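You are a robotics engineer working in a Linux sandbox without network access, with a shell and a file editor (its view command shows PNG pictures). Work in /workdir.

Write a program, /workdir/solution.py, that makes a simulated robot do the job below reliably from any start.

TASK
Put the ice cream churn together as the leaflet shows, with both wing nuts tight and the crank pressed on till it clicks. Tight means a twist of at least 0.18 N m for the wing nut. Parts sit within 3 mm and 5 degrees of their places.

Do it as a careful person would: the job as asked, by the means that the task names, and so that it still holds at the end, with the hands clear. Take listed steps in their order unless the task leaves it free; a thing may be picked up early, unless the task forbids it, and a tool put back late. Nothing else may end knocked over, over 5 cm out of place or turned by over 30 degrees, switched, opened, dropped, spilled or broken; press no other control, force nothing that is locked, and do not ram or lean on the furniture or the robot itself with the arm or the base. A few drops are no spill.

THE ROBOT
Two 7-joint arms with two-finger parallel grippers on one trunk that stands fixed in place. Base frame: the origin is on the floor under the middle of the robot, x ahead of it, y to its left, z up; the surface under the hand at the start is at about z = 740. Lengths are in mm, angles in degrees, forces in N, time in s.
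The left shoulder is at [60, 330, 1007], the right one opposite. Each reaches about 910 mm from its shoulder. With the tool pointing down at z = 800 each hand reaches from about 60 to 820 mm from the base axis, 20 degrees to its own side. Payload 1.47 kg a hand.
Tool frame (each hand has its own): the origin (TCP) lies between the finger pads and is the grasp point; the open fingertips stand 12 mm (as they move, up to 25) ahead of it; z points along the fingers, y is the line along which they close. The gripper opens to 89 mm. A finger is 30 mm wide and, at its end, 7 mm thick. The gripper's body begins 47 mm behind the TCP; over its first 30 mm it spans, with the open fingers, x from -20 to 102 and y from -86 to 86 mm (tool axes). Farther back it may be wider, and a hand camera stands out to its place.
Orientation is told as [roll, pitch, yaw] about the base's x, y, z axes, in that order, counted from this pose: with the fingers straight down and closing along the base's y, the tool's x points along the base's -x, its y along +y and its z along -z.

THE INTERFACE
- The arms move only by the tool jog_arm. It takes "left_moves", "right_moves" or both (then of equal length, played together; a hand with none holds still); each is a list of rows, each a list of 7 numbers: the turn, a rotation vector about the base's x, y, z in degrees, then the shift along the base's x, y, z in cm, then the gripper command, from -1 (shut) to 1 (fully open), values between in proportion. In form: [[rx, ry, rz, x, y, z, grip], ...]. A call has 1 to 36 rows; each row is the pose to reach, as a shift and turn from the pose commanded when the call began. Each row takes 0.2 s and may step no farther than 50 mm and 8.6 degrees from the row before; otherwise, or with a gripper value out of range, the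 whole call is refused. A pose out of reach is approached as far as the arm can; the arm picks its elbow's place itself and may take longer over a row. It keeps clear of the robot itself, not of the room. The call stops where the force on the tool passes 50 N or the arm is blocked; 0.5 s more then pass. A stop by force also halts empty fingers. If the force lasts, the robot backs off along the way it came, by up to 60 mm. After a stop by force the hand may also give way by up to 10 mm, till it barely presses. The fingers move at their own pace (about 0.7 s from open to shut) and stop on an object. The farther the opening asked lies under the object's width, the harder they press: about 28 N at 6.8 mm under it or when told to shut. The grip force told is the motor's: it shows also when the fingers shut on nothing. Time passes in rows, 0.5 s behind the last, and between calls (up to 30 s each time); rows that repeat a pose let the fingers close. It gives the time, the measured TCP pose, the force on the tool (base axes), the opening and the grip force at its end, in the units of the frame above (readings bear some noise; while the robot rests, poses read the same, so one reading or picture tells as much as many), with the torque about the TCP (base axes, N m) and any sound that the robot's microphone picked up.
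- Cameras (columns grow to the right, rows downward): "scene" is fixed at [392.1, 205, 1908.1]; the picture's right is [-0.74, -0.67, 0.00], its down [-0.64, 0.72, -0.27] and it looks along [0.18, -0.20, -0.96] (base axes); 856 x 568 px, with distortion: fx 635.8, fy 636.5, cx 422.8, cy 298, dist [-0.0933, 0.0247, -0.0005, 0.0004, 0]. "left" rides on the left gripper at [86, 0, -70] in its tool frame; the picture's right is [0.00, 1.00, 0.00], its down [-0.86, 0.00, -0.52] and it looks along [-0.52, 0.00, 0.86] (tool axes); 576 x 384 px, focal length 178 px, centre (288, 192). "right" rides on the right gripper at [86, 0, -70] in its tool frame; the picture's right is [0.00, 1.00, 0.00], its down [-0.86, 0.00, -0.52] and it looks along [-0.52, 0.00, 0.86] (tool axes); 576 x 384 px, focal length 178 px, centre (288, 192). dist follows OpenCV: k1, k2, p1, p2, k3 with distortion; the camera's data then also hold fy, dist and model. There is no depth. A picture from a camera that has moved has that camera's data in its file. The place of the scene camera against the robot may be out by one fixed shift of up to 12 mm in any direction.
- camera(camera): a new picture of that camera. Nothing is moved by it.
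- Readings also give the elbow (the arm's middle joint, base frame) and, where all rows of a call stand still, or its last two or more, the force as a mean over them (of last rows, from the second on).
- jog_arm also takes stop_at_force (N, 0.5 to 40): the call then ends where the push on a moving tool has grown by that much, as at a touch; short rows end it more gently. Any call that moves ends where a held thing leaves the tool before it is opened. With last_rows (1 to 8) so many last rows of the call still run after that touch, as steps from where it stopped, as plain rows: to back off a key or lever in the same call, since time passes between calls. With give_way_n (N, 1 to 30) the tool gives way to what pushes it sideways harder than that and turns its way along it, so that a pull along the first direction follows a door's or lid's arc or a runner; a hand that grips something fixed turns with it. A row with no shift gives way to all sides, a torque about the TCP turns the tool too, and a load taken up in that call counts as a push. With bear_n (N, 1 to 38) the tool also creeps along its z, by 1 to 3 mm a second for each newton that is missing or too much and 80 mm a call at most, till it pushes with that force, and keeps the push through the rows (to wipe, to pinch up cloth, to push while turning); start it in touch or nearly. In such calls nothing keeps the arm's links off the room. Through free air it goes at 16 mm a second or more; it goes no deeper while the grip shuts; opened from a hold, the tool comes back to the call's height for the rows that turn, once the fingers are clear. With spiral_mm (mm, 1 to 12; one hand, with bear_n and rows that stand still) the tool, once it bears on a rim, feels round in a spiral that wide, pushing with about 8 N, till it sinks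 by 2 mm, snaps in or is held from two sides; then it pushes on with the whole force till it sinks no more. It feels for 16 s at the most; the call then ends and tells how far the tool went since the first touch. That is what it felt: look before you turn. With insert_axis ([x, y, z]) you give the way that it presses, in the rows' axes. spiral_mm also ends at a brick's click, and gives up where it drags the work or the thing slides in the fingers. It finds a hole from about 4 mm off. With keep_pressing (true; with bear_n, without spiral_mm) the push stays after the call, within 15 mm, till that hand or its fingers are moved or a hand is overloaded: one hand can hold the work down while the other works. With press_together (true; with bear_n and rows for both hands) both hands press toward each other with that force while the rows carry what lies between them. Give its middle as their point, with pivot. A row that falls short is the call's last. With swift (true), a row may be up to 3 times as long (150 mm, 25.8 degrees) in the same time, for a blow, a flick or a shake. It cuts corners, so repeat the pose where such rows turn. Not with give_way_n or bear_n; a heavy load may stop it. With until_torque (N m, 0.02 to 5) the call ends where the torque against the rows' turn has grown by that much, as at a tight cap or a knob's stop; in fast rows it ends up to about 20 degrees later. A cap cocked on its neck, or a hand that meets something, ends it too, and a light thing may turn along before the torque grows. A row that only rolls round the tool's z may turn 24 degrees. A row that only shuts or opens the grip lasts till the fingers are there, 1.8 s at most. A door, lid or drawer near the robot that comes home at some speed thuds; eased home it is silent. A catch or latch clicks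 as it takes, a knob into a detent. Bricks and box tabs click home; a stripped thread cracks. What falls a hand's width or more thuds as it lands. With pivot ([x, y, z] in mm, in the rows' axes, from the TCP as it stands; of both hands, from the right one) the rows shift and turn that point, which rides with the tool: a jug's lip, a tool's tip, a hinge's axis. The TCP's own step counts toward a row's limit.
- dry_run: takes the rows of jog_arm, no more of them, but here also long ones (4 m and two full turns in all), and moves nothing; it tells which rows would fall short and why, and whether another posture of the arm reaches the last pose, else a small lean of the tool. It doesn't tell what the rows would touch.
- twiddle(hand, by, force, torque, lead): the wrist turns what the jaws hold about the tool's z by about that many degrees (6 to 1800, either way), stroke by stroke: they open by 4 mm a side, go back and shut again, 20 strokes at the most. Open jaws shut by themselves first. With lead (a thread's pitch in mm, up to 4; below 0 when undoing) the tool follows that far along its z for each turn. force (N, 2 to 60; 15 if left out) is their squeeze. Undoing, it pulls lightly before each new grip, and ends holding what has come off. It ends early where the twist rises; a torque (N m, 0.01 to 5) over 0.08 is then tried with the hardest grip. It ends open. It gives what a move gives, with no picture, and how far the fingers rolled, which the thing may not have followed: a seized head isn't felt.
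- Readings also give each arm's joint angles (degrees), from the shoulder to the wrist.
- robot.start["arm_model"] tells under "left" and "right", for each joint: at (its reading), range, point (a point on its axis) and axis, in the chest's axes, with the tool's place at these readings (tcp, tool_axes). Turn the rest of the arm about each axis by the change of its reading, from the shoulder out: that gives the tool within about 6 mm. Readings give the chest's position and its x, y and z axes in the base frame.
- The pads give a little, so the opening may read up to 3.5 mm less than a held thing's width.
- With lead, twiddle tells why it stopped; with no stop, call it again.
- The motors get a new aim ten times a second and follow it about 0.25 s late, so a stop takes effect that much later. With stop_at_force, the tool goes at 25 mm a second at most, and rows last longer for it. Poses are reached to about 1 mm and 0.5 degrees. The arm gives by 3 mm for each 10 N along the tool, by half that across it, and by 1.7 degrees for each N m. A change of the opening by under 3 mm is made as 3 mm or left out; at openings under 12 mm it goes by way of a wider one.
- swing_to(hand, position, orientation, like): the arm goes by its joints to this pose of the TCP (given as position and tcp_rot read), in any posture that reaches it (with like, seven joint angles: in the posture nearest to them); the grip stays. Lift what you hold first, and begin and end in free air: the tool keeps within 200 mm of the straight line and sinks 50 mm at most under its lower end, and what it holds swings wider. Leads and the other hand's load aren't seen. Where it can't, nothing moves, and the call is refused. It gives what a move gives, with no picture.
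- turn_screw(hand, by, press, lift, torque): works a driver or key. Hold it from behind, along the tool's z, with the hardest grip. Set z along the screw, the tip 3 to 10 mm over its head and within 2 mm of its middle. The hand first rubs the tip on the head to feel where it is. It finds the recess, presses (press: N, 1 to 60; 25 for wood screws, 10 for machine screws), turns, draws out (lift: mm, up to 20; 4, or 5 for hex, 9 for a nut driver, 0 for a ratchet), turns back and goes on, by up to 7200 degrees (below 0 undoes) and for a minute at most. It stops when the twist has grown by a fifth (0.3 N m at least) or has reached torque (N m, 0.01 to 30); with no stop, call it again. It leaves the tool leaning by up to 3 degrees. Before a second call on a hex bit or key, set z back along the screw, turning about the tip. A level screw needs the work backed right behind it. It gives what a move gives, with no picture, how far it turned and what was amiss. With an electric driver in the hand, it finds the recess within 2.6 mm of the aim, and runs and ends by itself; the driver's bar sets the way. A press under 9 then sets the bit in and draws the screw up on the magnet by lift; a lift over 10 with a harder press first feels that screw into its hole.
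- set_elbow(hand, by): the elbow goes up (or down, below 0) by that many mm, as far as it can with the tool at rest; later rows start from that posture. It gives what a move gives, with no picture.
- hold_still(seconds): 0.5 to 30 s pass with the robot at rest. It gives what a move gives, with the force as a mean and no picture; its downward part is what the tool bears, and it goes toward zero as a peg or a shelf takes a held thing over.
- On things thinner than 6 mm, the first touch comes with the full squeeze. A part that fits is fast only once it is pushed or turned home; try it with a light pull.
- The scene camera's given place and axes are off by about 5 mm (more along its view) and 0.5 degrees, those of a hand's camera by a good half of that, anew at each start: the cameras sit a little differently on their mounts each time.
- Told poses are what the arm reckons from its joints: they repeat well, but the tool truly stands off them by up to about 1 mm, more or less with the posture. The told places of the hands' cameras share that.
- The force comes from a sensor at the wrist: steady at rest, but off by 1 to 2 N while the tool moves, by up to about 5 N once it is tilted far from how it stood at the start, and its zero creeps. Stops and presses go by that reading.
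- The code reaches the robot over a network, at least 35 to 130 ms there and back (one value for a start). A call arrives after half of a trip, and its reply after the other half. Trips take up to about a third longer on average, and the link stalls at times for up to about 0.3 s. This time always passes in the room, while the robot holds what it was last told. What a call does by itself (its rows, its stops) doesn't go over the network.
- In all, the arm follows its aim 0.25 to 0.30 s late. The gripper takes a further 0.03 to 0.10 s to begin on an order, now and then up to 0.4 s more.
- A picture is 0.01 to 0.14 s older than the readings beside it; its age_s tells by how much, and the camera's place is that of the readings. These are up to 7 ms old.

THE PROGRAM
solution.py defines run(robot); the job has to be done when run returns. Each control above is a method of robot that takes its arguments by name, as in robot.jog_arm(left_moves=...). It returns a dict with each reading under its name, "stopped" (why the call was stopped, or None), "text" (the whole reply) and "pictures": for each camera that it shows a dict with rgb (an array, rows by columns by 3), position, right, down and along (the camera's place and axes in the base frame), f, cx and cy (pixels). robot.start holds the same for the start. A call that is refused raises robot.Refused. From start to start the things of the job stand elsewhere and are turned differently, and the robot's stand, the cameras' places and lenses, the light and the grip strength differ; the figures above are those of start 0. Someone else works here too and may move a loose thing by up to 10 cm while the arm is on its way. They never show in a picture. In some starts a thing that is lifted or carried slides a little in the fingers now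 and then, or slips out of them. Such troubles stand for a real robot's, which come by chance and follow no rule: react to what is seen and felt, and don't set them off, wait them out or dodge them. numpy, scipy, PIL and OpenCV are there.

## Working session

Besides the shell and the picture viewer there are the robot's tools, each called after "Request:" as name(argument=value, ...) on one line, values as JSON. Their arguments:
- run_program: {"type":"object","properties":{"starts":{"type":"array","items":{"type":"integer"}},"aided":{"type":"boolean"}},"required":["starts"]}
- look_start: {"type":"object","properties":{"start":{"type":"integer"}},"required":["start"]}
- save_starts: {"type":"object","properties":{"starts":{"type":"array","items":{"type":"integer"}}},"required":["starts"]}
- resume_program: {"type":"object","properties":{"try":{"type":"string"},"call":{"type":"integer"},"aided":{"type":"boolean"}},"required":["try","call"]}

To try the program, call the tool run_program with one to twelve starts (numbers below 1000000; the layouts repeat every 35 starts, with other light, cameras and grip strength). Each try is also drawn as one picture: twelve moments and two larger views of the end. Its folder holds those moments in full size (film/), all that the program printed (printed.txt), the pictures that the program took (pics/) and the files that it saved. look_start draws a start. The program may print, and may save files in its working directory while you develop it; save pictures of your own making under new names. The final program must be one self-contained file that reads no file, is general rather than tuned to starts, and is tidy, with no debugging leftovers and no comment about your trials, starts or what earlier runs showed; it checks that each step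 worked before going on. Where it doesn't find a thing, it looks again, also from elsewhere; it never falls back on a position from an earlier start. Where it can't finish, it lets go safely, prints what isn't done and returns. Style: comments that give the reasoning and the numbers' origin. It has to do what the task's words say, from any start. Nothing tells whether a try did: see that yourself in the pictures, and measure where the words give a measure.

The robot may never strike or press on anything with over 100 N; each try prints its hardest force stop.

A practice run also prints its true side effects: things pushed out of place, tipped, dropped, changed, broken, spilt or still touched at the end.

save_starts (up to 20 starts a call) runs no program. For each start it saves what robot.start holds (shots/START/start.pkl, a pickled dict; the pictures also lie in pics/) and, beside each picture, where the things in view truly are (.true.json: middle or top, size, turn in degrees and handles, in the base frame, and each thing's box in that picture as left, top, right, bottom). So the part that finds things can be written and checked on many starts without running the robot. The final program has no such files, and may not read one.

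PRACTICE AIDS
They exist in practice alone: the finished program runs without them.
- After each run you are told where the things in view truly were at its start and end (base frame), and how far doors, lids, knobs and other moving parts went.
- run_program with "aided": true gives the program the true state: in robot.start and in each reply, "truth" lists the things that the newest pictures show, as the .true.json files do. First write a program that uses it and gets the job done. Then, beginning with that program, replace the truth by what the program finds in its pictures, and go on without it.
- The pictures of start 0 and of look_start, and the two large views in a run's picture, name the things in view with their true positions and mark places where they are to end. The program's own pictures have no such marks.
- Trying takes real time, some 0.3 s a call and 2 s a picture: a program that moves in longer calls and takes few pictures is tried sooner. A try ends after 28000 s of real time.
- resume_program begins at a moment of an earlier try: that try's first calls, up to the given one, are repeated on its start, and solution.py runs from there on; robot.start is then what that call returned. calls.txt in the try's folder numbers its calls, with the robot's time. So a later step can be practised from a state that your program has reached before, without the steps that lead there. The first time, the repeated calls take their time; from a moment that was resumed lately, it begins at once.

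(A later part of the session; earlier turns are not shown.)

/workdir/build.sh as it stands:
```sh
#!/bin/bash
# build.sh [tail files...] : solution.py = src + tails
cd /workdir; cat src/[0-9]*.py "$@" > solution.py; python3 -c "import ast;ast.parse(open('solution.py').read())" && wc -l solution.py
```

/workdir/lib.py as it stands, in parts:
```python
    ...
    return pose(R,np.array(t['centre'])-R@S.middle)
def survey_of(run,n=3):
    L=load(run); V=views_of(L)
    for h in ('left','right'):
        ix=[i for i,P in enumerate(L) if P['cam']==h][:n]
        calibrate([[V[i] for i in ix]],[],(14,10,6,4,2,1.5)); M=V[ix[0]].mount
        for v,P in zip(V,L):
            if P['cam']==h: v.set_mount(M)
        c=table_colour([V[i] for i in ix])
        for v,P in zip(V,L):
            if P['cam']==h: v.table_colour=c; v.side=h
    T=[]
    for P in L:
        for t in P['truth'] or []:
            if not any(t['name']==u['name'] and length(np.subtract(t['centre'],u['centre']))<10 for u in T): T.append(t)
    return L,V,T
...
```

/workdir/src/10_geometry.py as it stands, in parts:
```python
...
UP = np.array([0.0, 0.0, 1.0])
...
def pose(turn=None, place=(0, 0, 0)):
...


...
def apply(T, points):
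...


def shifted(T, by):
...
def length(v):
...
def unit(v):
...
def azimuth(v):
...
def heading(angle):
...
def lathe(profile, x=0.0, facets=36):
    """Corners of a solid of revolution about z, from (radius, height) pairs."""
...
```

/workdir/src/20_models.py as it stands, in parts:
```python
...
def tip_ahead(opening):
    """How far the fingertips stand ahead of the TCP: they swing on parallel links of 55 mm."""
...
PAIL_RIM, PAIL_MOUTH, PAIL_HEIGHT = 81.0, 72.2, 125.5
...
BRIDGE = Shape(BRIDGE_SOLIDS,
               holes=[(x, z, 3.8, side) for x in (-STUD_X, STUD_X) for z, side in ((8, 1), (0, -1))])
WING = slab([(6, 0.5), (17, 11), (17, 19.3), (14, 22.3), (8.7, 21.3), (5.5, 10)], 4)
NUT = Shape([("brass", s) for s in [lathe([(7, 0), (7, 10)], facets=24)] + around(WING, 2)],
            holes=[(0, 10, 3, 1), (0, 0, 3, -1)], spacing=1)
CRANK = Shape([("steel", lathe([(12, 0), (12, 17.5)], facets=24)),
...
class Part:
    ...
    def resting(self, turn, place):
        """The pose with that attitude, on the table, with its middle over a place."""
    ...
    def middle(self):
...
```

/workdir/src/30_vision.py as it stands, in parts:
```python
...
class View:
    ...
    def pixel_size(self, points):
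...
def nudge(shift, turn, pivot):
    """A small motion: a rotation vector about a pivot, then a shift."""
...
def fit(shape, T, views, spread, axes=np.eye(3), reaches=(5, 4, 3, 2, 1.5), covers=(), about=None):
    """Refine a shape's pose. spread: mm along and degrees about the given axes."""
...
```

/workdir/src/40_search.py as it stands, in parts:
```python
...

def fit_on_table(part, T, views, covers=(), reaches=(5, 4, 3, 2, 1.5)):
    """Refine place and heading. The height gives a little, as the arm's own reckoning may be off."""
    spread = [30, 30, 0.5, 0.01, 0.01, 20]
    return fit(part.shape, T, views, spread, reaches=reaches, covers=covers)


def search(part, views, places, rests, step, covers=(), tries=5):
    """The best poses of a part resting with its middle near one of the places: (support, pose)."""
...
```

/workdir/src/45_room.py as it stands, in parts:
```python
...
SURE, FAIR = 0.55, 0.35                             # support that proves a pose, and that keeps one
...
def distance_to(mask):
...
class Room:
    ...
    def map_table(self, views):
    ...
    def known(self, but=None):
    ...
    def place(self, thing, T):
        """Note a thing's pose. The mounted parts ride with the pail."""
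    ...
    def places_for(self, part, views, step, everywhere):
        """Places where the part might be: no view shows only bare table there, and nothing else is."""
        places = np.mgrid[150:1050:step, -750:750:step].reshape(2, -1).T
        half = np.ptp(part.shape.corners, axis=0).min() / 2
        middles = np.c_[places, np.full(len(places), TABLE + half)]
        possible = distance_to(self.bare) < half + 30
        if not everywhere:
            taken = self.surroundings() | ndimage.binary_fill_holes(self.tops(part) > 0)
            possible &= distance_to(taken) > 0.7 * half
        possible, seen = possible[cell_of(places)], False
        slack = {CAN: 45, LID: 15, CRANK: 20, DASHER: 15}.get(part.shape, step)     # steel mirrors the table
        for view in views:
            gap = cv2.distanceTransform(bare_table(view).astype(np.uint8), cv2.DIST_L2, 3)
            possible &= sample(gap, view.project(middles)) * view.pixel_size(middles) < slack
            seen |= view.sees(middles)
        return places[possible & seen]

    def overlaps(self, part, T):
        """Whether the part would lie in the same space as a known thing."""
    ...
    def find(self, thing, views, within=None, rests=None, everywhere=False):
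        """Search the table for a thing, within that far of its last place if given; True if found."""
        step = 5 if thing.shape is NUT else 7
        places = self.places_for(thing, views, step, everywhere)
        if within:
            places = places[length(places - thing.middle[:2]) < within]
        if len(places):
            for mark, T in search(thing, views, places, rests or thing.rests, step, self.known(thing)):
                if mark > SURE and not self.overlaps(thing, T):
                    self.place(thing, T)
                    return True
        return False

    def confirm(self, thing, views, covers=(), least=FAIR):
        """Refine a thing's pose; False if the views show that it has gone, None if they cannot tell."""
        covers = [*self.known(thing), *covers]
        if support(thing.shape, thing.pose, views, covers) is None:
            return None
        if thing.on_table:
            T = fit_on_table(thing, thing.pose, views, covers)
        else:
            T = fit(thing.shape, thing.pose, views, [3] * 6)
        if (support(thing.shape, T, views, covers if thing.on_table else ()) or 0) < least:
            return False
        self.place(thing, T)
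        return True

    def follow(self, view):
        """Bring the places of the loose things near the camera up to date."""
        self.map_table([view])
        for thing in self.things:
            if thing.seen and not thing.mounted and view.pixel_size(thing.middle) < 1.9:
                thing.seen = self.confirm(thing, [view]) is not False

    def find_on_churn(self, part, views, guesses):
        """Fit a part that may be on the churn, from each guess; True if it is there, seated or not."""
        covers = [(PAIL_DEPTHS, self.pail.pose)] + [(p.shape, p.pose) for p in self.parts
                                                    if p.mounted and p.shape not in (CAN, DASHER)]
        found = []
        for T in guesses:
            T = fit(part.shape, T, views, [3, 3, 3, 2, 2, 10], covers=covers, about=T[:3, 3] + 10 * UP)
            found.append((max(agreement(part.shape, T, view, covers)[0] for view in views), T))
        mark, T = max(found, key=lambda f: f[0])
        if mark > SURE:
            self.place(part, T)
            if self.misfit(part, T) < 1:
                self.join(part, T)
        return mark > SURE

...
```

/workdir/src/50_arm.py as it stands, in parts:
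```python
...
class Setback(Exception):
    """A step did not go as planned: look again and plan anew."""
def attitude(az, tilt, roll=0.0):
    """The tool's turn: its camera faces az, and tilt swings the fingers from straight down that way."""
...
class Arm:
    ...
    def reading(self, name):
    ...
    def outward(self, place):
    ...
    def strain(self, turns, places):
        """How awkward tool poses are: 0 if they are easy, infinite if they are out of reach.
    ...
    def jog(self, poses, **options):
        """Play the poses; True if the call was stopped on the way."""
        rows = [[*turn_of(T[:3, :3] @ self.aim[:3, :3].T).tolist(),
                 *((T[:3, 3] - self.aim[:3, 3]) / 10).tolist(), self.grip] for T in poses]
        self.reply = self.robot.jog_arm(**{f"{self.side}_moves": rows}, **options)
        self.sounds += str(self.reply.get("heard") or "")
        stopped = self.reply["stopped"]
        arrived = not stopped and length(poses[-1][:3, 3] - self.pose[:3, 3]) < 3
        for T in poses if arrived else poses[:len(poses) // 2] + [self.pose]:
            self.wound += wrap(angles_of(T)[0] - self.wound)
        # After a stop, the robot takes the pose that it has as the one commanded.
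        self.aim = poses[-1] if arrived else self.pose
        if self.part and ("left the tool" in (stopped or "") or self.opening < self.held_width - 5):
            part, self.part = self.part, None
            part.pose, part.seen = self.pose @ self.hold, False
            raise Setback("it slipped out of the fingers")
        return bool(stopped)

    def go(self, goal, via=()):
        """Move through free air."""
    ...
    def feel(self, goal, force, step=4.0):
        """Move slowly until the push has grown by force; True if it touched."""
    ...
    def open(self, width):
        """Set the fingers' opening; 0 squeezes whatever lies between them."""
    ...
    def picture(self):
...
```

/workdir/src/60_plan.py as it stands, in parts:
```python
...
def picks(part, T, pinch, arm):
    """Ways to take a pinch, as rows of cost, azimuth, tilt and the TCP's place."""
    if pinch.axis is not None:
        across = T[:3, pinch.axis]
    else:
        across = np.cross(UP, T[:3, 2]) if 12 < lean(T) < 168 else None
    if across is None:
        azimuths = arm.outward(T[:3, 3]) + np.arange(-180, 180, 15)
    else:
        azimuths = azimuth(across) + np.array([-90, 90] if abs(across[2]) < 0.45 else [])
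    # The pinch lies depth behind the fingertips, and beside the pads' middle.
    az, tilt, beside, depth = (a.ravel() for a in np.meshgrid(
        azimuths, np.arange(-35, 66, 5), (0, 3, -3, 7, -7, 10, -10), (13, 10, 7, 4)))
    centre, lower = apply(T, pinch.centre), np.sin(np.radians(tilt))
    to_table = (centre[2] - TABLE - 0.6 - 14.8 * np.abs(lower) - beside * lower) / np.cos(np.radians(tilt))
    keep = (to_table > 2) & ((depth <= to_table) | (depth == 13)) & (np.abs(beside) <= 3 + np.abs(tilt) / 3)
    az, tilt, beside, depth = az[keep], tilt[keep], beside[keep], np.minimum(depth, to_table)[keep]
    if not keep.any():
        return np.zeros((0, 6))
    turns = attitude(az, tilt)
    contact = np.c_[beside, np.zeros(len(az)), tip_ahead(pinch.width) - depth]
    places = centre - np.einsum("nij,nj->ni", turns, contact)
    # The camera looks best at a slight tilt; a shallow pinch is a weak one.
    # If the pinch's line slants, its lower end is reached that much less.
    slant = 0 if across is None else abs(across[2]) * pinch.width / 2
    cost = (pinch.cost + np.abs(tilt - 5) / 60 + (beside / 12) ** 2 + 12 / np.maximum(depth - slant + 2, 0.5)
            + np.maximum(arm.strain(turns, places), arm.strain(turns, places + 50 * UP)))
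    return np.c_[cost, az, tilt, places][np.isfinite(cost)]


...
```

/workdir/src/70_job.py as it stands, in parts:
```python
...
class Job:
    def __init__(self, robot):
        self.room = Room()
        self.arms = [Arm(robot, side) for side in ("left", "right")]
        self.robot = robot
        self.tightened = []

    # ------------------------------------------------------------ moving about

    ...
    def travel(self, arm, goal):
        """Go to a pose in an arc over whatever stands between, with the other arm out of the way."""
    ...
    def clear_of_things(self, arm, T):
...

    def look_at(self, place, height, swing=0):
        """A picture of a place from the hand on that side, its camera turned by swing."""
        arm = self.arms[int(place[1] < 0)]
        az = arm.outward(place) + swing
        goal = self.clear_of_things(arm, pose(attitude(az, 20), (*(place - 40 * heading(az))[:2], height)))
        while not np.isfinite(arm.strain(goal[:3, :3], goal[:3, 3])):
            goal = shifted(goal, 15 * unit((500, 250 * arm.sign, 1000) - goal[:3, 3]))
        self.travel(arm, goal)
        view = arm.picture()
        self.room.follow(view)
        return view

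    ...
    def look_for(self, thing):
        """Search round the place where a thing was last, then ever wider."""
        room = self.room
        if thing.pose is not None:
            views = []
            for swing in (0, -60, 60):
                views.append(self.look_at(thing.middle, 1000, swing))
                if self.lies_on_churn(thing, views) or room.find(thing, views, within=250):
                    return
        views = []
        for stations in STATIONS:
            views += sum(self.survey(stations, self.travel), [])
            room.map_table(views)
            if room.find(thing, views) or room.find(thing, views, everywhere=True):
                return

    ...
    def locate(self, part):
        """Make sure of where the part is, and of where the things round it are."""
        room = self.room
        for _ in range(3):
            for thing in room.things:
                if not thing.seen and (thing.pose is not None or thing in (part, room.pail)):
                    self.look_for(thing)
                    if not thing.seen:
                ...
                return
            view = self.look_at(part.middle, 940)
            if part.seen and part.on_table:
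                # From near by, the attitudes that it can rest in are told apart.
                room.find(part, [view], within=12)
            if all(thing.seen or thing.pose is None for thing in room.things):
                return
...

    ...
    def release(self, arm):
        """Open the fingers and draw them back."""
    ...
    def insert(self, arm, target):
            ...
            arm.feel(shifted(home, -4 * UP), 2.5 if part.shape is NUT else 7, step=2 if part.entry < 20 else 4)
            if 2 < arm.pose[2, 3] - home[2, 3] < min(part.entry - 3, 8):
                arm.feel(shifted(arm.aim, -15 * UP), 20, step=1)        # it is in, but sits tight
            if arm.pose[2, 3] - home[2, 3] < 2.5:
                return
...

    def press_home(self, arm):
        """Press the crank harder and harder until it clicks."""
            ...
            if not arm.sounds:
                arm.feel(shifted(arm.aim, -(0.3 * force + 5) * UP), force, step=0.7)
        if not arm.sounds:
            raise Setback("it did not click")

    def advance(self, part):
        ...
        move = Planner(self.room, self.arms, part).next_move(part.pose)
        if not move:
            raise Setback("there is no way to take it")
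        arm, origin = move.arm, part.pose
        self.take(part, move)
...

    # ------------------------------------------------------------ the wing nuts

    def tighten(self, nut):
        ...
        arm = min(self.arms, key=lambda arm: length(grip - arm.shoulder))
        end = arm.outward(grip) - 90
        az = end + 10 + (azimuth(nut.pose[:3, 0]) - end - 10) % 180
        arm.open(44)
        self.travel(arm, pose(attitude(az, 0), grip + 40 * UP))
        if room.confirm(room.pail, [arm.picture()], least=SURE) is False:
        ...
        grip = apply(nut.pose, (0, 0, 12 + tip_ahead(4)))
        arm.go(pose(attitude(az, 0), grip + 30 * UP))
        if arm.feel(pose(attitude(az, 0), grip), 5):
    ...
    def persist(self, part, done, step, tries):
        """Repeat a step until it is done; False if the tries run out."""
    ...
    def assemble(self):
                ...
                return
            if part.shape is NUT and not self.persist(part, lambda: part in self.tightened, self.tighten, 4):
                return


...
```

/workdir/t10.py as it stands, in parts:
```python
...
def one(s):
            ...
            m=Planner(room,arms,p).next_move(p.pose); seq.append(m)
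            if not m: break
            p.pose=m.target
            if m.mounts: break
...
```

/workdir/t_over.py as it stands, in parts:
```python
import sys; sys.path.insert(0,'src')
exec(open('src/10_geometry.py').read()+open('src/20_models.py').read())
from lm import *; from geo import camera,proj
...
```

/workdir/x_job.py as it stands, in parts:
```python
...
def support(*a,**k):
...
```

View /workdir/v/m.png

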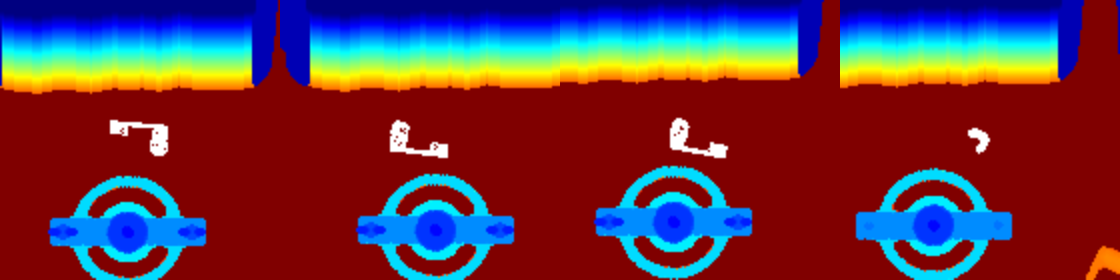

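```bash
cd /workdir; cat > ed.py <<'EOF'
def sub(f,a,b):
    f='/workdir/'+f; s=open(f).read(); assert s.count(a)==1,(f,a,s.count(a)); open(f,'w').write(s.replace(a,b))
def between(f,a,b,new):
    f='/workdir/'+f; s=open(f).read(); i=s.index(a); j=s.index(b,i) if b else len(s); open(f,'w').write(s[:i]+new+s[j:])
M,VI,SE,RO,AR,PL,JO=['src/'+n+'.py' for n in ('20_models','30_vision','40_search','45_room','50_arm','60_plan','70_job')]
EOF
python3 - <<'EOF'
from ed import *
sub(M,'[lathe([(7, 0), (7, 10)], facets=24)]','[lathe([(7, 0), (7, 8.7), (5.7, 10)], facets=24)]')
sub(M,'holes=[(0, 10, 3, 1), (0, 0, 3, -1)]','holes=[(0, 10, 2.7, 1), (0, 0, 2.7, -1)]')
sub(SE,'''    spread = [30, 30, 0.5, 0.01, 0.01, 20]
    return fit(part.shape, T, views, spread, reaches=reaches, covers=covers)''','''    T = part.resting(T[:3, :3], apply(T, part.shape.middle))
    return fit(part.shape, T, views, [30, 30, 0.3, 0.01, 0.01, 20], covers=covers)''')
sub(SE,"def fit_on_table(part, T, views, covers=(), reaches=(5, 4, 3, 2, 1.5)):","def fit_on_table(part, T, views, covers=()):")
sub(RO,'''        half = np.ptp(part.shape.corners, axis=0).min() / 2
''','''        half, broad, _ = np.sort(np.ptp(part.shape.corners, axis=0)) / 2
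''')
sub(RO,"possible = distance_to(self.bare) < half + 30","possible = distance_to(self.bare) < broad + 40")
between(RO,'''        if len(places):
            for mark''','    def confirm','''        covers = self.known(thing)
        # A pose that is already known gives way only to a better one.
        least = max(SURE, 0.03 + (thing.seen and support(thing.shape, thing.pose, views, covers) or 0))
        for mark, T in search(thing, views, places, rests or thing.rests, step, covers) if len(places) else []:
            if mark > least and not self.overlaps(thing, T):
                self.place(thing, T)
                return True
        return False

''')
between(RO,'    def follow','    def find_on_churn','''    def follow(self, views):
        """Bring the places of the loose things near the camera up to date."""
        self.map_table(views)
        for thing in self.things:
            if thing.seen and not thing.mounted and views[0].pixel_size(thing.middle) < 1.9:
                thing.seen = self.confirm(thing, views) is not False

''')
sub(PL,"12 / np.maximum(depth - slant + 2, 0.5)","14 / np.maximum(depth - slant + 1.5, 0.5)")
sub(AR,'''        arrived = not stopped and length(poses[-1][:3, 3] - self.pose[:3, 3]) < 3
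''','''        pushing = length(self.reading("wrist_force")) > 7                # the arm gives by 0.3 mm a newton
        arrived = not stopped and (pushing or length(poses[-1][:3, 3] - self.pose[:3, 3]) < 3)
''')
between(JO,'    def look_at','    def survey','''    def look_at(self, place, height, way=90):
        """Two pictures of a place, from either side along a way: from straight above, too little shows."""
        arm = self.arms[int(place[1] < 0)]
        az, views = arm.outward(place), []
        for aside in (-80 * arm.sign, 80 * arm.sign):
            spot = place - 70 * heading(az) - aside * heading(az + way)
            goal = self.clear_of_things(arm, pose(attitude(az, 20), (*spot[:2], height)))
            while not np.isfinite(arm.strain(goal[:3, :3], goal[:3, 3])):
                goal = shifted(goal, 15 * unit((500, 250 * arm.sign, 1000) - goal[:3, 3]))
            self.travel(arm, goal)
            views.append(arm.picture())
        self.room.follow(views)
        return views

''')
sub(JO,'''            for swing in (0, -60, 60):
                views.append(self.look_at(thing.middle, 1000, swing))
''','''            for way in (90, 0):
                views += self.look_at(thing.middle, 1000, way)
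''')
sub(JO,'''            view = self.look_at(part.middle, 940)
''','''            views = self.look_at(part.middle, 940)
''')
sub(JO,"room.find(part, [view], within=12)","room.find(part, views, within=12)")
sub(JO,'''            if 2 < arm.pose[2, 3] - home[2, 3] < min(part.entry - 3, 8):
                arm.feel(shifted(arm.aim, -15 * UP), 20, step=1)        # it is in, but sits tight
''','''            if arm.pose[2, 3] - home[2, 3] > 2 and part.shape is not NUT:
                self.work_in(arm, home)
''')
sub(JO,'''    def press_home(self, arm):''','''    def work_in(self, arm, home):
        """Push on while twisting to and fro: that frees a part that has caught on a chamfer."""
        twist = 0.5 if arm.part.shape is BRIDGE else 4
        start, foot = arm.aim, apply(arm.aim, arm.hold[:3, 3])
        depth = min(start[2, 3] - home[2, 3] + 5, 16)
        if not arm.jog([nudge(-depth * k / 24 * UP, (0, 0, twist * np.sin(k * np.pi / 2)), foot) @ start
                        for k in range(1, 25)], stop_at_force=15):
            arm.feel(shifted(home, -5 * UP), 7)
        arm.go(pose(start[:3, :3], arm.pose[:3, 3]))

    def press_home(self, arm):''')
sub(JO,'''force, step=0.7)
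''','''force, step=0.7)
        arm.go(arm.pose)
''')
sub(JO,'''        if not move:
            raise Setback("there is no way to take it")
''','''        if not move:
            return self.draw_pail_nearer()
''')
sub(JO,'''    # ------------------------------------------------------------ the wing nuts
''','''    # ------------------------------------------------------------ the pail

    def slide_pail(self, shift):
        """Slide the pail over the table by its near wall."""
        pail = self.room.pail
        self.look_at(pail.middle, 1020)
        if not pail.seen:
            raise Setback("the pail has been moved")
        arm = self.arms[int(pail.middle[1] < 0)]
        wall = apply(pail.pose, (0, -(PAIL_RIM + PAIL_MOUTH) / 2, PAIL_HEIGHT - 10))
        pick = pose(attitude(azimuth(pail.pose[:3, 1]) - 90 * arm.sign, 0), wall + tip_ahead(9) * UP)
        arm.open(25)
        self.travel(arm, self.clear_of_things(arm, pick))
        if arm.feel(pick, 6):
            raise Setback("the fingers came down on something")
        arm.open(0)
        if not 4 < arm.opening < 13:
            raise Setback("the fingers did not close on the pail")
        arm.feel(shifted(pick, shift), 20)
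        shift = (arm.pose - pick)[:3, 3] * (1, 1, 0)
        self.room.place(pail, shifted(pail.pose, shift))
        self.drawn += shift
        self.release(arm)
        self.look_at(pail.middle, 1020)

    def draw_pail_nearer(self):
        """Make room behind the pail and bring it into better reach, by the way that is most free."""
        if length(self.drawn) > 110:
            raise Setback("there is no way to reach it")
        centre = self.room.pail.pose[:3, 3]
        loose = np.vstack([p.pose[:3, 3] + (500, 0, 0) if p.mounted else apply(p.pose, p.shape.corners)
                           for p in self.room.parts if p.seen])
        self.slide_pail(max((40 * heading(angle) for angle in (180, 160, 200, 140, 220)),
                            key=lambda shift: min(length((loose - centre - shift)[:, :2]).min(), 95)))

    # ------------------------------------------------------------ the wing nuts
''')
sub(JO,'''        self.tightened = []
''','''        self.tightened = []
        self.drawn = np.zeros(3)                # how far the robot has slid the pail
''')
sub(JO,'''        end = arm.outward(grip) - 90
''','''        end = arm.outward(grip) - 90
        if not np.isfinite(arm.strain(attitude(end, 0), grip + 25 * UP)):
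            return self.draw_pail_nearer()
''')
sub(JO,"pose(attitude(az, 0), grip + 40 * UP)","pose(attitude(az, 0), grip + 25 * UP)")
sub(JO,"pose(attitude(az, 0), grip + 30 * UP)","pose(attitude(az, 0), grip + 20 * UP)")
sub(JO,'''self.tighten, 4):
                return
''','''self.tighten, 6):
                return
        # Things may end 50 mm out of place at most.
        self.persist(self.room.pail, lambda: length(self.drawn) < 44, lambda _: self.slide_pail(-self.drawn), 3)
''')
s=open('t10.py').read()
s=s.replace("            if not m: break\n","            if not m and k<2:\n                room.place(room.pail,shifted(room.pail.pose,(-40,0,0))); continue\n            if not m: break\n")
open('t10.py','w').write(s)
EOF
./build.sh devtail.py x_job.py; OMP_NUM_THREADS=1 timeout 300 python3 -u t10.py 7 15 20 24 2>&1 | cut -c1-240
```

```text
1693 solution.py
7 [ 615. -100.] 23s crank: NONE ; r lean90@488,50 c7.4 az-5 t10>az180 t10 px-3 d9.5 w24 ; l lean0@479,76 c4.9 az-0 t-25>az-80 t65 px3 d7.1 w24 ; r M c2.3 az100 t5>az0 t5 px0 d7.0 w24
15 [615.  50.] 24s crank: NONE ; l lean90@526,-127 c6.4 az-7 t25>az90 t25 px-7 d8.9 w24 ; r lean0@526,-105 c5.1 az90 t-25>az90 t65 px3 d7.1 w24 ; l M c2.3 az-90 t5>az0 t5 px-3 d7.0 w24
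20 [615.  50.] 19s crank: NONE ; r lean90@526,-127 c9.5 az-101 t-35>az-0 t-35 px3 d5.7 w4 ; r lean0@526,-105 c5.1 az90 t-25>az90 t65 px3 d7.1 w24 ; l M c2.3 az-90 t5>az0 t5 px-3 d7.0 w24
24 [565.  50.] 7s right: NONE ; l M c7.0 az116 t-15>az-15 t75 px-0 d2.7 w34
```

Request:
run_program(starts=[0,1,2,5,7,9,41,24], aided=true)

```text
start 0: the program ran to its end; ended at 996 s after 459 calls; force stops 0; side effects: none; picture: runs/022_start0/film.png
truly, at the start (base frame, mm): cream can middle [753.0, 233.0, 792.0], turned -37.0 degrees; dasher middle [591.0, 313.0, 809.0], turned 73.0 degrees; can lid middle [579.0, 209.0, 752.0], turned 76.0 degrees; gear bridge middle [478.0, -16.0, 761.0], turned 69.0 degrees; wing nut middle [680.0, -325.0, 747.0], turned -80.0 degrees; wing nut middle [826.0, -259.0, 747.0], turned 85.0 degrees; crank middle [689.0, -212.0, 752.0], turned 106.0 degrees; wafer tin middle [715.0, 560.0, 800.0], turned -62.0 degrees; toffee tin middle [715.0, -560.0, 790.0], turned -118.0 degrees; ice cream pail middle [655.0, 0.0, 816.0], turned -90.0 degrees; sprinkle crock middle [935.0, -345.0, 800.0], turned -107.0 degrees; cone tin middle [925.0, -520.0, 830.0], turned -116.0 degrees
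truly, at the end (base frame, mm): cream can middle [655.0, 0.0, 804.0], turned -85.0 degrees; can lid middle [656.0, 0.0, 861.0], turned 59.0 degrees; gear bridge middle [655.0, 1.0, 898.0], turned 89.0 degrees; wing nut middle [654.0, -96.0, 896.0], turned 172.0 degrees; wing nut middle [656.0, 98.0, 896.0], turned -37.0 degrees; crank middle [655.0, -30.0, 929.0], turned -90.0 degrees
right wing nut: the arm fell short
left wing nut: it slipped out of the fingers
crank: it slipped out of the fingers
The churn is put together.

start 1: the program ran to its end; ended at 495 s after 233 calls; force stops 0; side effects: none; picture: runs/022_start1/film.png
truly, at the start (base frame, mm): cream can middle [736.0, 109.0, 792.0], turned 33.0 degrees; dasher middle [505.0, 118.0, 809.0], turned 49.0 degrees; can lid middle [482.0, -165.0, 752.0], turned 3.0 degrees; gear bridge middle [692.0, -387.0, 761.0], turned -90.0 degrees; wing nut middle [461.0, -1.0, 747.0], turned -6.0 degrees; wing nut middle [612.0, -428.0, 747.0], turned -23.0 degrees; crank middle [592.0, -262.0, 752.0], turned -18.0 degrees; ice cream pail middle [655.0, -100.0, 816.0], turned -90.0 degrees
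truly, at the end (base frame, mm): cream can middle [658.0, -95.0, 812.0], turned 4.0 degrees; dasher middle [505.0, 118.0, 809.0], turned 49.0 degrees; can lid middle [482.0, -165.0, 752.0], turned 3.0 degrees; gear bridge middle [692.0, -387.0, 761.0], turned -90.0 degrees; wing nut middle [461.0, -1.0, 747.0], turned -6.0 degrees; wing nut middle [612.0, -428.0, 747.0], turned -23.0 degrees; crank middle [592.0, -262.0, 752.0], turned -18.0 degrees
can: it slipped out of the fingers
can: the arm fell short
can: the arm fell short
can: the arm fell short
can: the arm fell short
can: the arm fell short
can: the arm fell short
can: the arm fell short
can: the arm fell short
can: the arm fell short
can: the arm fell short
can: the arm fell short
can: the arm fell short
can: it has been moved
Not done: the can is not on; the dasher is not on; the lid is not on; the bridge is not on; the right wing nut is not on; the left wing nut is not on; the crank is not on

start 2: the program ran to its end; ended at 898 s after 404 calls; force stops 0; side effects: none; picture: runs/022_start2/film.png
truly, at the start (base frame, mm): cream can middle [559.0, 86.0, 792.0], turned 49.0 degrees; dasher middle [380.0, 177.0, 809.0], turned 44.0 degrees; can lid middle [633.0, 253.0, 752.0], turned 144.0 degrees; gear bridge middle [605.0, -358.0, 761.0], turned -121.0 degrees; wing nut middle [435.0, -72.0, 747.0], turned -66.0 degrees; wing nut middle [764.0, -28.0, 747.0], turned 41.0 degrees; crank middle [757.0, -362.0, 752.0], turned -91.0 degrees; ice cream pail middle [605.0, -100.0, 816.0], turned -90.0 degrees; toffee tin middle [665.0, -660.0, 790.0], turned -118.0 degrees
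truly, at the end (base frame, mm): cream can middle [606.0, -98.0, 804.0], turned 26.0 degrees; can lid middle [606.0, -98.0, 861.0], turned 117.0 degrees; gear bridge middle [605.0, -99.0, 898.0], turned -89.0 degrees; wing nut middle [605.0, -196.0, 896.0], turned 57.0 degrees; wing nut middle [605.0, -2.0, 896.0], turned 24.0 degrees; crank middle [606.0, -130.0, 929.0], turned -88.0 degrees; wafer tin middle [665.0, 460.0, 800.0], turned -62.0 degrees
The churn is put together.

start 5: the program ran to its end; ended at 403 s after 212 calls; force stops 0; side effects: none; picture: runs/022_start5/film.png
truly, at the start (base frame, mm): cream can middle [457.0, 288.0, 792.0], turned 31.0 degrees; dasher middle [537.0, 412.0, 809.0], turned 15.0 degrees; can lid middle [585.0, 217.0, 752.0], turned -130.0 degrees; gear bridge middle [714.0, -254.0, 761.0], turned -65.0 degrees; wing nut middle [458.0, -336.0, 747.0], turned -79.0 degrees; wing nut middle [543.0, -375.0, 747.0], turned 45.0 degrees; crank middle [358.0, -105.0, 752.0], turned 24.0 degrees; ice cream pail middle [605.0, 0.0, 816.0], turned -90.0 degrees
truly, at the end (base frame, mm): cream can middle [606.0, 0.0, 804.0], turned 8.0 degrees; dasher middle [606.0, 0.0, 825.0], turned 0.0 degrees; can lid middle [606.0, -1.0, 861.0], turned -149.0 degrees; gear bridge middle [606.0, 0.0, 898.0], turned -90.0 degrees; wing nut middle [458.0, -336.0, 747.0], turned -79.0 degrees; wing nut middle [605.0, -97.0, 902.0], turned 120.0 degrees; crank middle [358.0, -105.0, 752.0], turned 24.0 degrees
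bridge: it has been moved
right wing nut: the pail has been moved
right wing nut: the pail has been moved
right wing nut: the pail has been moved
right wing nut: the pail has been moved
right wing nut: the pail has been moved
right wing nut: the pail has been moved
Not done: the right wing nut is not tight; the left wing nut is not on; the crank is not on

start 7: the program ran to its end; ended at 2253 s after 1249 calls; force stops 0; side effects: none; picture: runs/022_start7/film.png
truly, at the start (base frame, mm): cream can middle [538.0, 189.0, 792.0], turned -35.0 degrees; dasher middle [452.0, -100.0, 809.0], turned 64.0 degrees; can lid middle [758.0, 152.0, 752.0], turned -8.0 degrees; gear bridge middle [695.0, -318.0, 761.0], turned 179.0 degrees; wing nut middle [667.0, -428.0, 747.0], turned -34.0 degrees; wing nut middle [531.0, -114.0, 747.0], turned 58.0 degrees; crank middle [796.0, -117.0, 752.0], turned -95.0 degrees; ice cream pail middle [655.0, -100.0, 816.0], turned -90.0 degrees
truly, at the end (base frame, mm): cream can middle [617.0, -107.0, 804.0], turned -42.0 degrees; can lid middle [617.0, -107.0, 861.0], turned -24.0 degrees; gear bridge middle [616.0, -108.0, 898.0], turned -92.0 degrees; wing nut middle [614.0, -204.0, 896.0], turned 94.0 degrees; wing nut middle [619.0, -10.0, 896.0], turned -24.0 degrees; crank middle [617.0, -139.0, 929.0], turned -90.0 degrees
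dasher: it slipped out of the fingers
right wing nut: the arm fell short
right wing nut: it slipped out of the fingers
left wing nut: it does not go in
left wing nut: it does not go in
left wing nut: it does not go in
left wing nut: it does not go in
left wing nut: it does not go in
left wing nut: it does not go in
left wing nut: it does not go in
left wing nut: it does not go in
crank: it is not where it seemed to be
crank: it is not where it seemed to be
crank: it slipped out of the fingers
crank: it slipped out of the fingers
The churn is put together.

start 9: the program ran to its end; ended at 640 s after 264 calls; force stops 0; side effects: none; picture: runs/022_start9/film.png
truly, at the start (base frame, mm): cream can middle [627.0, 149.0, 792.0], turned -166.0 degrees; dasher middle [797.0, 157.0, 809.0], turned 54.0 degrees; can lid middle [515.0, 28.0, 752.0], turned 75.0 degrees; gear bridge middle [737.0, -312.0, 761.0], turned -81.0 degrees; wing nut middle [450.0, -209.0, 747.0], turned 142.0 degrees; wing nut middle [581.0, -116.0, 747.0], turned -121.0 degrees; crank middle [516.0, -176.0, 752.0], turned 92.0 degrees; ice cream pail middle [705.0, -50.0, 816.0], turned -90.0 degrees
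truly, at the end (base frame, mm): cream can middle [573.0, -44.0, 804.0], turned 157.0 degrees; dasher middle [842.0, 71.0, 764.0], turned 29.0 degrees; can lid middle [497.0, 38.0, 752.0], turned 66.0 degrees; gear bridge middle [737.0, -312.0, 761.0], turned -81.0 degrees; wing nut middle [450.0, -209.0, 747.0], turned 142.0 degrees; wing nut middle [576.0, -132.0, 747.0], turned -83.0 degrees; crank middle [516.0, -176.0, 752.0], turned 92.0 degrees
can: it slipped out of the fingers
dasher: it slipped out of the fingers
dasher: it slipped out of the fingers
dasher: there is no way to reach it
dasher: there is no way to reach it
dasher: there is no way to reach it
dasher: there is no way to reach it
dasher: there is no way to reach it
dasher: there is no way to reach it
dasher: there is no way to reach it
dasher: there is no way to reach it
Not done: the dasher is not on; the lid is not on; the bridge is not on; the right wing nut is not on; the left wing nut is not on; the crank is not on

start 41: the program ran to its end; ended at 1178 s after 545 calls; force stops 0; side effects: none; picture: runs/022_start41/film.png
truly, at the start (base frame, mm): cream can middle [590.0, 273.0, 792.0], turned -12.0 degrees; dasher middle [666.0, 421.0, 809.0], turned 15.0 degrees; can lid middle [354.0, 297.0, 752.0], turned 178.0 degrees; gear bridge middle [522.0, -246.0, 761.0], turned 57.0 degrees; wing nut middle [749.0, -111.0, 747.0], turned 10.0 degrees; wing nut middle [395.0, 29.0, 747.0], turned 147.0 degrees; crank middle [752.0, -195.0, 752.0], turned 128.0 degrees; ice cream pail middle [605.0, 100.0, 816.0], turned -90.0 degrees; toffee tin middle [665.0, -460.0, 790.0], turned -118.0 degrees
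truly, at the end (base frame, mm): cream can middle [606.0, 100.0, 804.0], turned -22.0 degrees; can lid middle [605.0, 100.0, 861.0], turned -112.0 degrees; gear bridge middle [606.0, 99.0, 898.0], turned 91.0 degrees; wing nut middle [606.0, 2.0, 896.0], turned 40.0 degrees; wing nut middle [605.0, 196.0, 896.0], turned 72.0 degrees; crank middle [606.0, 68.0, 929.0], turned -90.0 degrees; toffee tin middle [665.0, -460.0, 790.0], turned -118.0 degrees
lid: it slipped out of the fingers
bridge: it has been moved
right wing nut: the arm fell short
right wing nut: the fingers did not close on it
right wing nut: the arm fell short
right wing nut: the arm fell short
left wing nut: it is not where it seemed to be
The churn is put together.

start 24: the program ran to its end; ended at 1152 s after 517 calls; force stops 0; side effects: none; picture: runs/022_start24/film.png
truly, at the start (base frame, mm): cream can middle [629.0, 270.0, 792.0], turned 14.0 degrees; dasher middle [492.0, 409.0, 809.0], turned -35.0 degrees; can lid middle [446.0, 267.0, 752.0], turned -103.0 degrees; gear bridge middle [710.0, -225.0, 761.0], turned 117.0 degrees; wing nut middle [460.0, -15.0, 747.0], turned -34.0 degrees; wing nut middle [734.0, -19.0, 747.0], turned -154.0 degrees; crank middle [525.0, -206.0, 752.0], turned -25.0 degrees; ice cream pail middle [605.0, 50.0, 816.0], turned -90.0 degrees
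truly, at the end (base frame, mm): cream can middle [593.0, 11.0, 804.0], turned 18.0 degrees; can lid middle [593.0, 10.0, 861.0], turned -97.0 degrees; gear bridge middle [594.0, 10.0, 898.0], turned 117.0 degrees; wing nut middle [549.0, 97.0, 896.0], turned 86.0 degrees; wing nut middle [637.0, -76.0, 896.0], turned -178.0 degrees; crank middle [608.0, -17.0, 929.0], turned -62.0 degrees; toffee tin middle [665.0, -510.0, 790.0], turned -118.0 degrees
right wing nut: the arm fell short
right wing nut: the fingers did not close on it
right wing nut: it slipped out of the fingers
left wing nut: the arm fell short
left wing nut: it slipped out of the fingers
The churn is put together.
```

```bash
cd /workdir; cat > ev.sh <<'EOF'
#!/bin/bash
# ev.sh RUN [from-call] [to-call] : events + stops
awk -v a=${2:-0} -v b=${3:-99999} '/^#[0-9]+ /{n=substr($1,2)+0} n>=a&&n<=b' /workdir/runs/$1/dev.txt | grep -E "${4:-^>|blocked|left the}" | grep -vE "confirm.*(True|None)|hands_clear" | sed -E 's/\|M [^|]*//; s/stopped in row//; s/right wing nut/Rnut/; s/left wing nut/Lnut/' | cut -c1-${W:-150}
EOF
chmod +x ev.sh; ./ev.sh 022_start1 18 60 . | head -50
```

```text
#18 33 r 14 |p 299.7 -479.5 1049.8|a -0.2 0.2 -0.2|F 0.3 -0.2 0.0|o 88.9|J -13 -41 -13 137 -9 83 -22|  
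> find pail True max0.76 last0.46 wNone (654.8 -100.2 740.6) yaw-90 lean0.0 err -0.2 -0.2 0.6 t0 y-90 [5s]
> find bridge True max0.88 last0.38 wNone (692.5 -387.1 740.1) yaw90 lean0.0 err 0.5 -0.1 0.1 t0 y-90 [4s]
> find dasher True max0.70 last0.19 wNone (503.4 117.3 739.9) yaw49 lean0.0 err -1.6 -0.7 -0.1 t0 y49 [4s]
> find can True max0.91 last0.91 wNone (735.4 109.1 740.4) yaw9 lean0.0 err -0.6 0.1 1.0 t0 y33 
> find crank True max0.74 last0.00 wNone (568.9 -232.6 752.1) yaw-18 lean90.0 err 0.4 -1.4 0.1 t88 y-18 [5s]
> find lid True max0.90 last0.90 wNone (482.0 -166.1 740.6) yaw-3 lean0.0 err -0.0 -1.1 1.1 t0 y3 
> find Rnut True max0.70 last0.38 wNone (461.5 9.3 747.0) yaw-5 lean90.0 err -0.5 -0.8 0.0 t90 y-6 [2s]
> find Lnut True max0.65 last0.37 wNone (616.4 -417.7 747.3) yaw-22 lean90.0 err 0.2 -0.0 0.3 t90 y-23 
> advance ===== can #18
#19 63 l 18 |p 693.1 207.2 938.9|a -18.0 20.0 -0.0|F -0.4 -0.3 -0.5|o 88.9|J -29 30 47 99 -28 42 10|  
#20 pic 6 left 
#21 65 l 8 |p 643.7 54.5 940.1|a -18.0 20.0 -0.0|F -0.3 0.1 -0.5|o 88.9|J -12 29 45 98 -34 44 29|  
#22 pic 7 left 
> find can False max0.94 last0.89 w12  
> next_move can l M c2.4 az-33 t25>az-58 t25 px-7 d10.0 w72 [3s]
#23 71 l 1 |p 643.7 54.6 940.2|a -18.0 20.0 -0.0|F -0.4 0.3 -0.2|o 88.9|J -12 29 45 98 -34 44 29|  
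#24 73 l 7 |p 738.8 107.1 882.1|a -33.0 25.0 -0.1|F 0.0 0.1 -0.2|o 88.9|J -17 48 46 86 -38 37 4|  
#25 pic 8 left 
#26 74 l 2 |p 738.6 106.9 882.1|a -32.6 25.0 -0.1|F 0.1 0.1 -0.3|o 88.9|J -17 48 45 86 -39 37 5|  
#27 77 l 10 {'stop_at_force': 6}|p 738.0 107.8 842.6|a -32.5 25.0 -0.1|F -0.4 0.3 0.1|o 88.9|J -16 50 42 87 -41 33 6|  
#28 78 l 1 |p 738.0 107.8 842.5|a -32.5 25.0 -0.1|F -0.7 0.4 0.1|o 72.0|J -16 50 42 87 -41 33 6|  
#29 80 l 3 |p 738.3 107.6 882.6|a -32.5 25.0 -0.1|F -0.6 0.0 -2.5|o 72.0|J -17 47 45 86 -38 37 5|  
#30 83 l 14 |p 656.6 -102.0 1014.5|a -58.2 24.9 -0.2|F -0.2 0.0 -0.3|o 21.6|J 3 49 55 63 -35 60 -9|  14 (left hand): the held thing left the tool; the
>!! can: it slipped out of the fingers
#31 84 l 1 |p 656.5 -102.3 1014.4|a -58.2 25.0 -0.2|F -0.3 -0.1 -0.2|o 39.5|J 3 49 55 63 -35 60 -9|  
#32 86 l 3 |p 651.1 -93.8 1058.2|a -58.2 24.9 -0.2|F -0.2 -0.1 -0.1|o 39.5|J 3 46 56 60 -32 66 -10|  
#33 91 l 22 |p 299.5 479.4 1049.4|a 0.1 0.1 0.0|F -0.1 -0.1 0.0|o 39.5|J -57 -42 17 137 12 83 -45|  
#34 92 l 1 |p 299.6 479.2 1050.5|a 0.1 0.1 0.1|F -0.2 0.0 0.1|o 39.5|J -57 -42 17 137 12 84 -45|  
> advance ===== can #34
> look_for ===== can #34
#35 95 r 16 |p 618.6 -198.2 999.9|a 20.8 20.2 0.0|F 0.1 -0.2 -0.1|o 88.9|J 6 5 6 112 3 43 -10|  
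#36 pic 9 right 
#37 98 r 8 |p 561.1 -49.6 999.7|a 20.8 20.2 0.0|F 0.0 -0.4 0.2|o 88.9|J 17 5 14 112 -7 43 14|  
#38 pic 10 right 
> find_on_churn can False mounted False 
> find can False max0.30 last0.20 w250  [2s]
#39 102 r 7 |p 514.9 -152.9 1000.1|a 20.8 20.2 0.0|F 0.0 -0.1 0.0|o 88.9|J 13 -11 8 130 2 41 -1|  
#40 pic 11 right 
#41 105 r 8 |p 664.8 -95.0 999.1|a 20.8 20.1 0.0|F 0.0 -0.1 0.1|o 88.9|J 14 20 9 93 -4 47 3|  
#42 pic 12 right 
> find_on_churn can False mounted False 
> find can False max0.33 last0.15 w250  [4s]
#43 114 r 19 |p 299.7 -479.4 1049.5|a -0.2 -0.0 -0.3|F 0.1 -0.4 -0.1|o 88.9|J -10 -41 -16 137 -10 83 -20|  
#44 116 l 9 |p 329.6 280.0 999.8|a 0.1 20.1 0.0|F -0.3 -0.4 -0.1|o 39.5|J -37 -76 34 159 42 76 -26|  
#45 pic 13 left 
#46 119 l 11 |p 519.5 109.5 1000.4|a 0.1 20.1 -0.1|F -0.6 0.2 0.1|o 39.5|J -65 -51 74 120 52 63 -9|  
#47 pic 14 left 
#48 122 l 10 |p 690.0 269.5 1000.0|a 0.1 20.1 -0.1|F -0.4 0.4 -0.6|o 39.5|J -115 -44 99 94 53 62 -24|  
#49 pic 15 left 
```

```bash
cd /workdir; for s in 0 41 24; do grep -B4 -m1 "fell short" runs/022_start$s/dev.txt | sed -E 's/\|M [^|]*//' | cut -c1-190; grep -B40 -m1 "fell short" runs/022_start$s/dev.txt | grep next_move | tail -1; done; grep -B3 -m2 "pail has been moved" runs/022_start5/dev.txt | cut -c1-150
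```

```text
> tighten ===== right wing nut #136
#137 262 r 1 |p 664.4 -135.0 956.3|a -74.8 -41.9 -0.1|F 0.3 -0.3 -0.6|o 43.9|J 28 47 -43 68 68 98 60|  
#138 264 r 20 |p 660.8 -124.0 962.5|a -47.3 -29.4 -0.1|F 0.3 -0.2 -0.3|o 43.9|J 16 65 -38 22 59 115 56|  {'right hand out of reach, approached as far as the arm can': 'row 7 (row 7: the arm 
#139 265 r 13 |p 658.4 -123.6 961.9|a -44.8 -28.3 0.0|F 0.8 -0.5 0.0|o 43.9|J 16 65 -38 21 57 116 55|  {'right hand out of reach, approached as far as the arm can': 'row 1 (row 1: the arm is
>!! right wing nut: the arm fell short
> next_move right wing nut r M c5.2 az11 t55>az-75 t-35 px-10 d4.1 w34 
> next_move right wing nut r M c5.8 az-82 t-10>az30 t80 px-3 d3.4 w34 
#161 317 r 1 |p 658.1 -56.3 939.6|a 17.5 20.1 -0.3|F -0.2 -0.3 -0.2|o 50.0|J 35 25 -12 96 3 40 6|  
#162 321 r 20 |p 722.7 -104.0 924.6|a -52.7 -1.1 -0.2|F -0.2 -0.1 0.2|o 50.0|J 21 68 -14 18 14 95 69|  {'right hand out of reach, approached as far as the arm can': 'row 14 (row 14: the arm 
#163 322 r 6 |p 723.7 -104.8 923.3|a -55.4 -1.9 -0.1|F -0.2 -0.6 0.4|o 50.0|J 20 63 -9 27 10 91 72|  {'right hand out of reach, approached as far as the arm can': 'row 1 (row 1: the arm is s
>!! right wing nut: the arm fell short
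> next_move right wing nut r M c5.8 az-82 t-10>az30 t80 px-3 d3.4 w34 
#153 306 l 2 |p 729.5 -12.0 782.6|a 115.2 -16.3 0.4|F -0.3 -0.4 0.1|o 34.0|J 20 63 8 54 5 51 136|  
#154 309 l 11 {'stop_at_force': 3}|p 729.6 -11.8 767.6|a 115.2 -16.3 0.3|F -0.3 -0.1 0.4|o 34.0|J 20 65 8 54 5 49 136| stopped in row 10 (left hand): FORCE;  
#155 310 l 1 |p 729.5 -11.8 767.5|a 115.2 -16.3 0.4|F -0.4 0.1 0.0|o 52.1|J 20 65 8 54 5 49 136|  
#156 311 l 3 |p 726.9 -5.6 812.1|a 115.2 -16.3 0.4|F -0.6 -0.1 0.0|o 52.1|J 20 59 8 57 5 52 136|  
>!! right wing nut: the arm fell short
> next_move right wing nut l M c7.7 az115 t-15>az-16 t75 px-0 d2.7 w34 
#178 338 r 18 |p 606.3 -97.4 952.7|a 116.6 -0.3 0.0|F 0.6 0.4 0.1|M -0.05 0.09 0.02|o 43.7|J 40 26 -22 86 10 69 -99|  
#179 pic 55 right 
> confirm pail False max0.52 last0.52 d 0.0 0.0 0.0 err 0.5 -0.8 0.0 t0 y-90 
>!! right wing nut: the pail has been moved
--
#184 349 r 18 |p 605.6 -97.8 952.1|a 116.8 -0.4 0.0|F 0.5 0.2 -0.1|M -0.04 0.08 0.02|o 43.7|J 44 27 -26 87 12 69 -101|  
#185 pic 56 right 
> confirm pail False max0.52 last0.52 d 0.0 0.0 0.0 err 0.5 -0.8 0.0 t0 y-90 
>!! right wing nut: the pail has been moved
```

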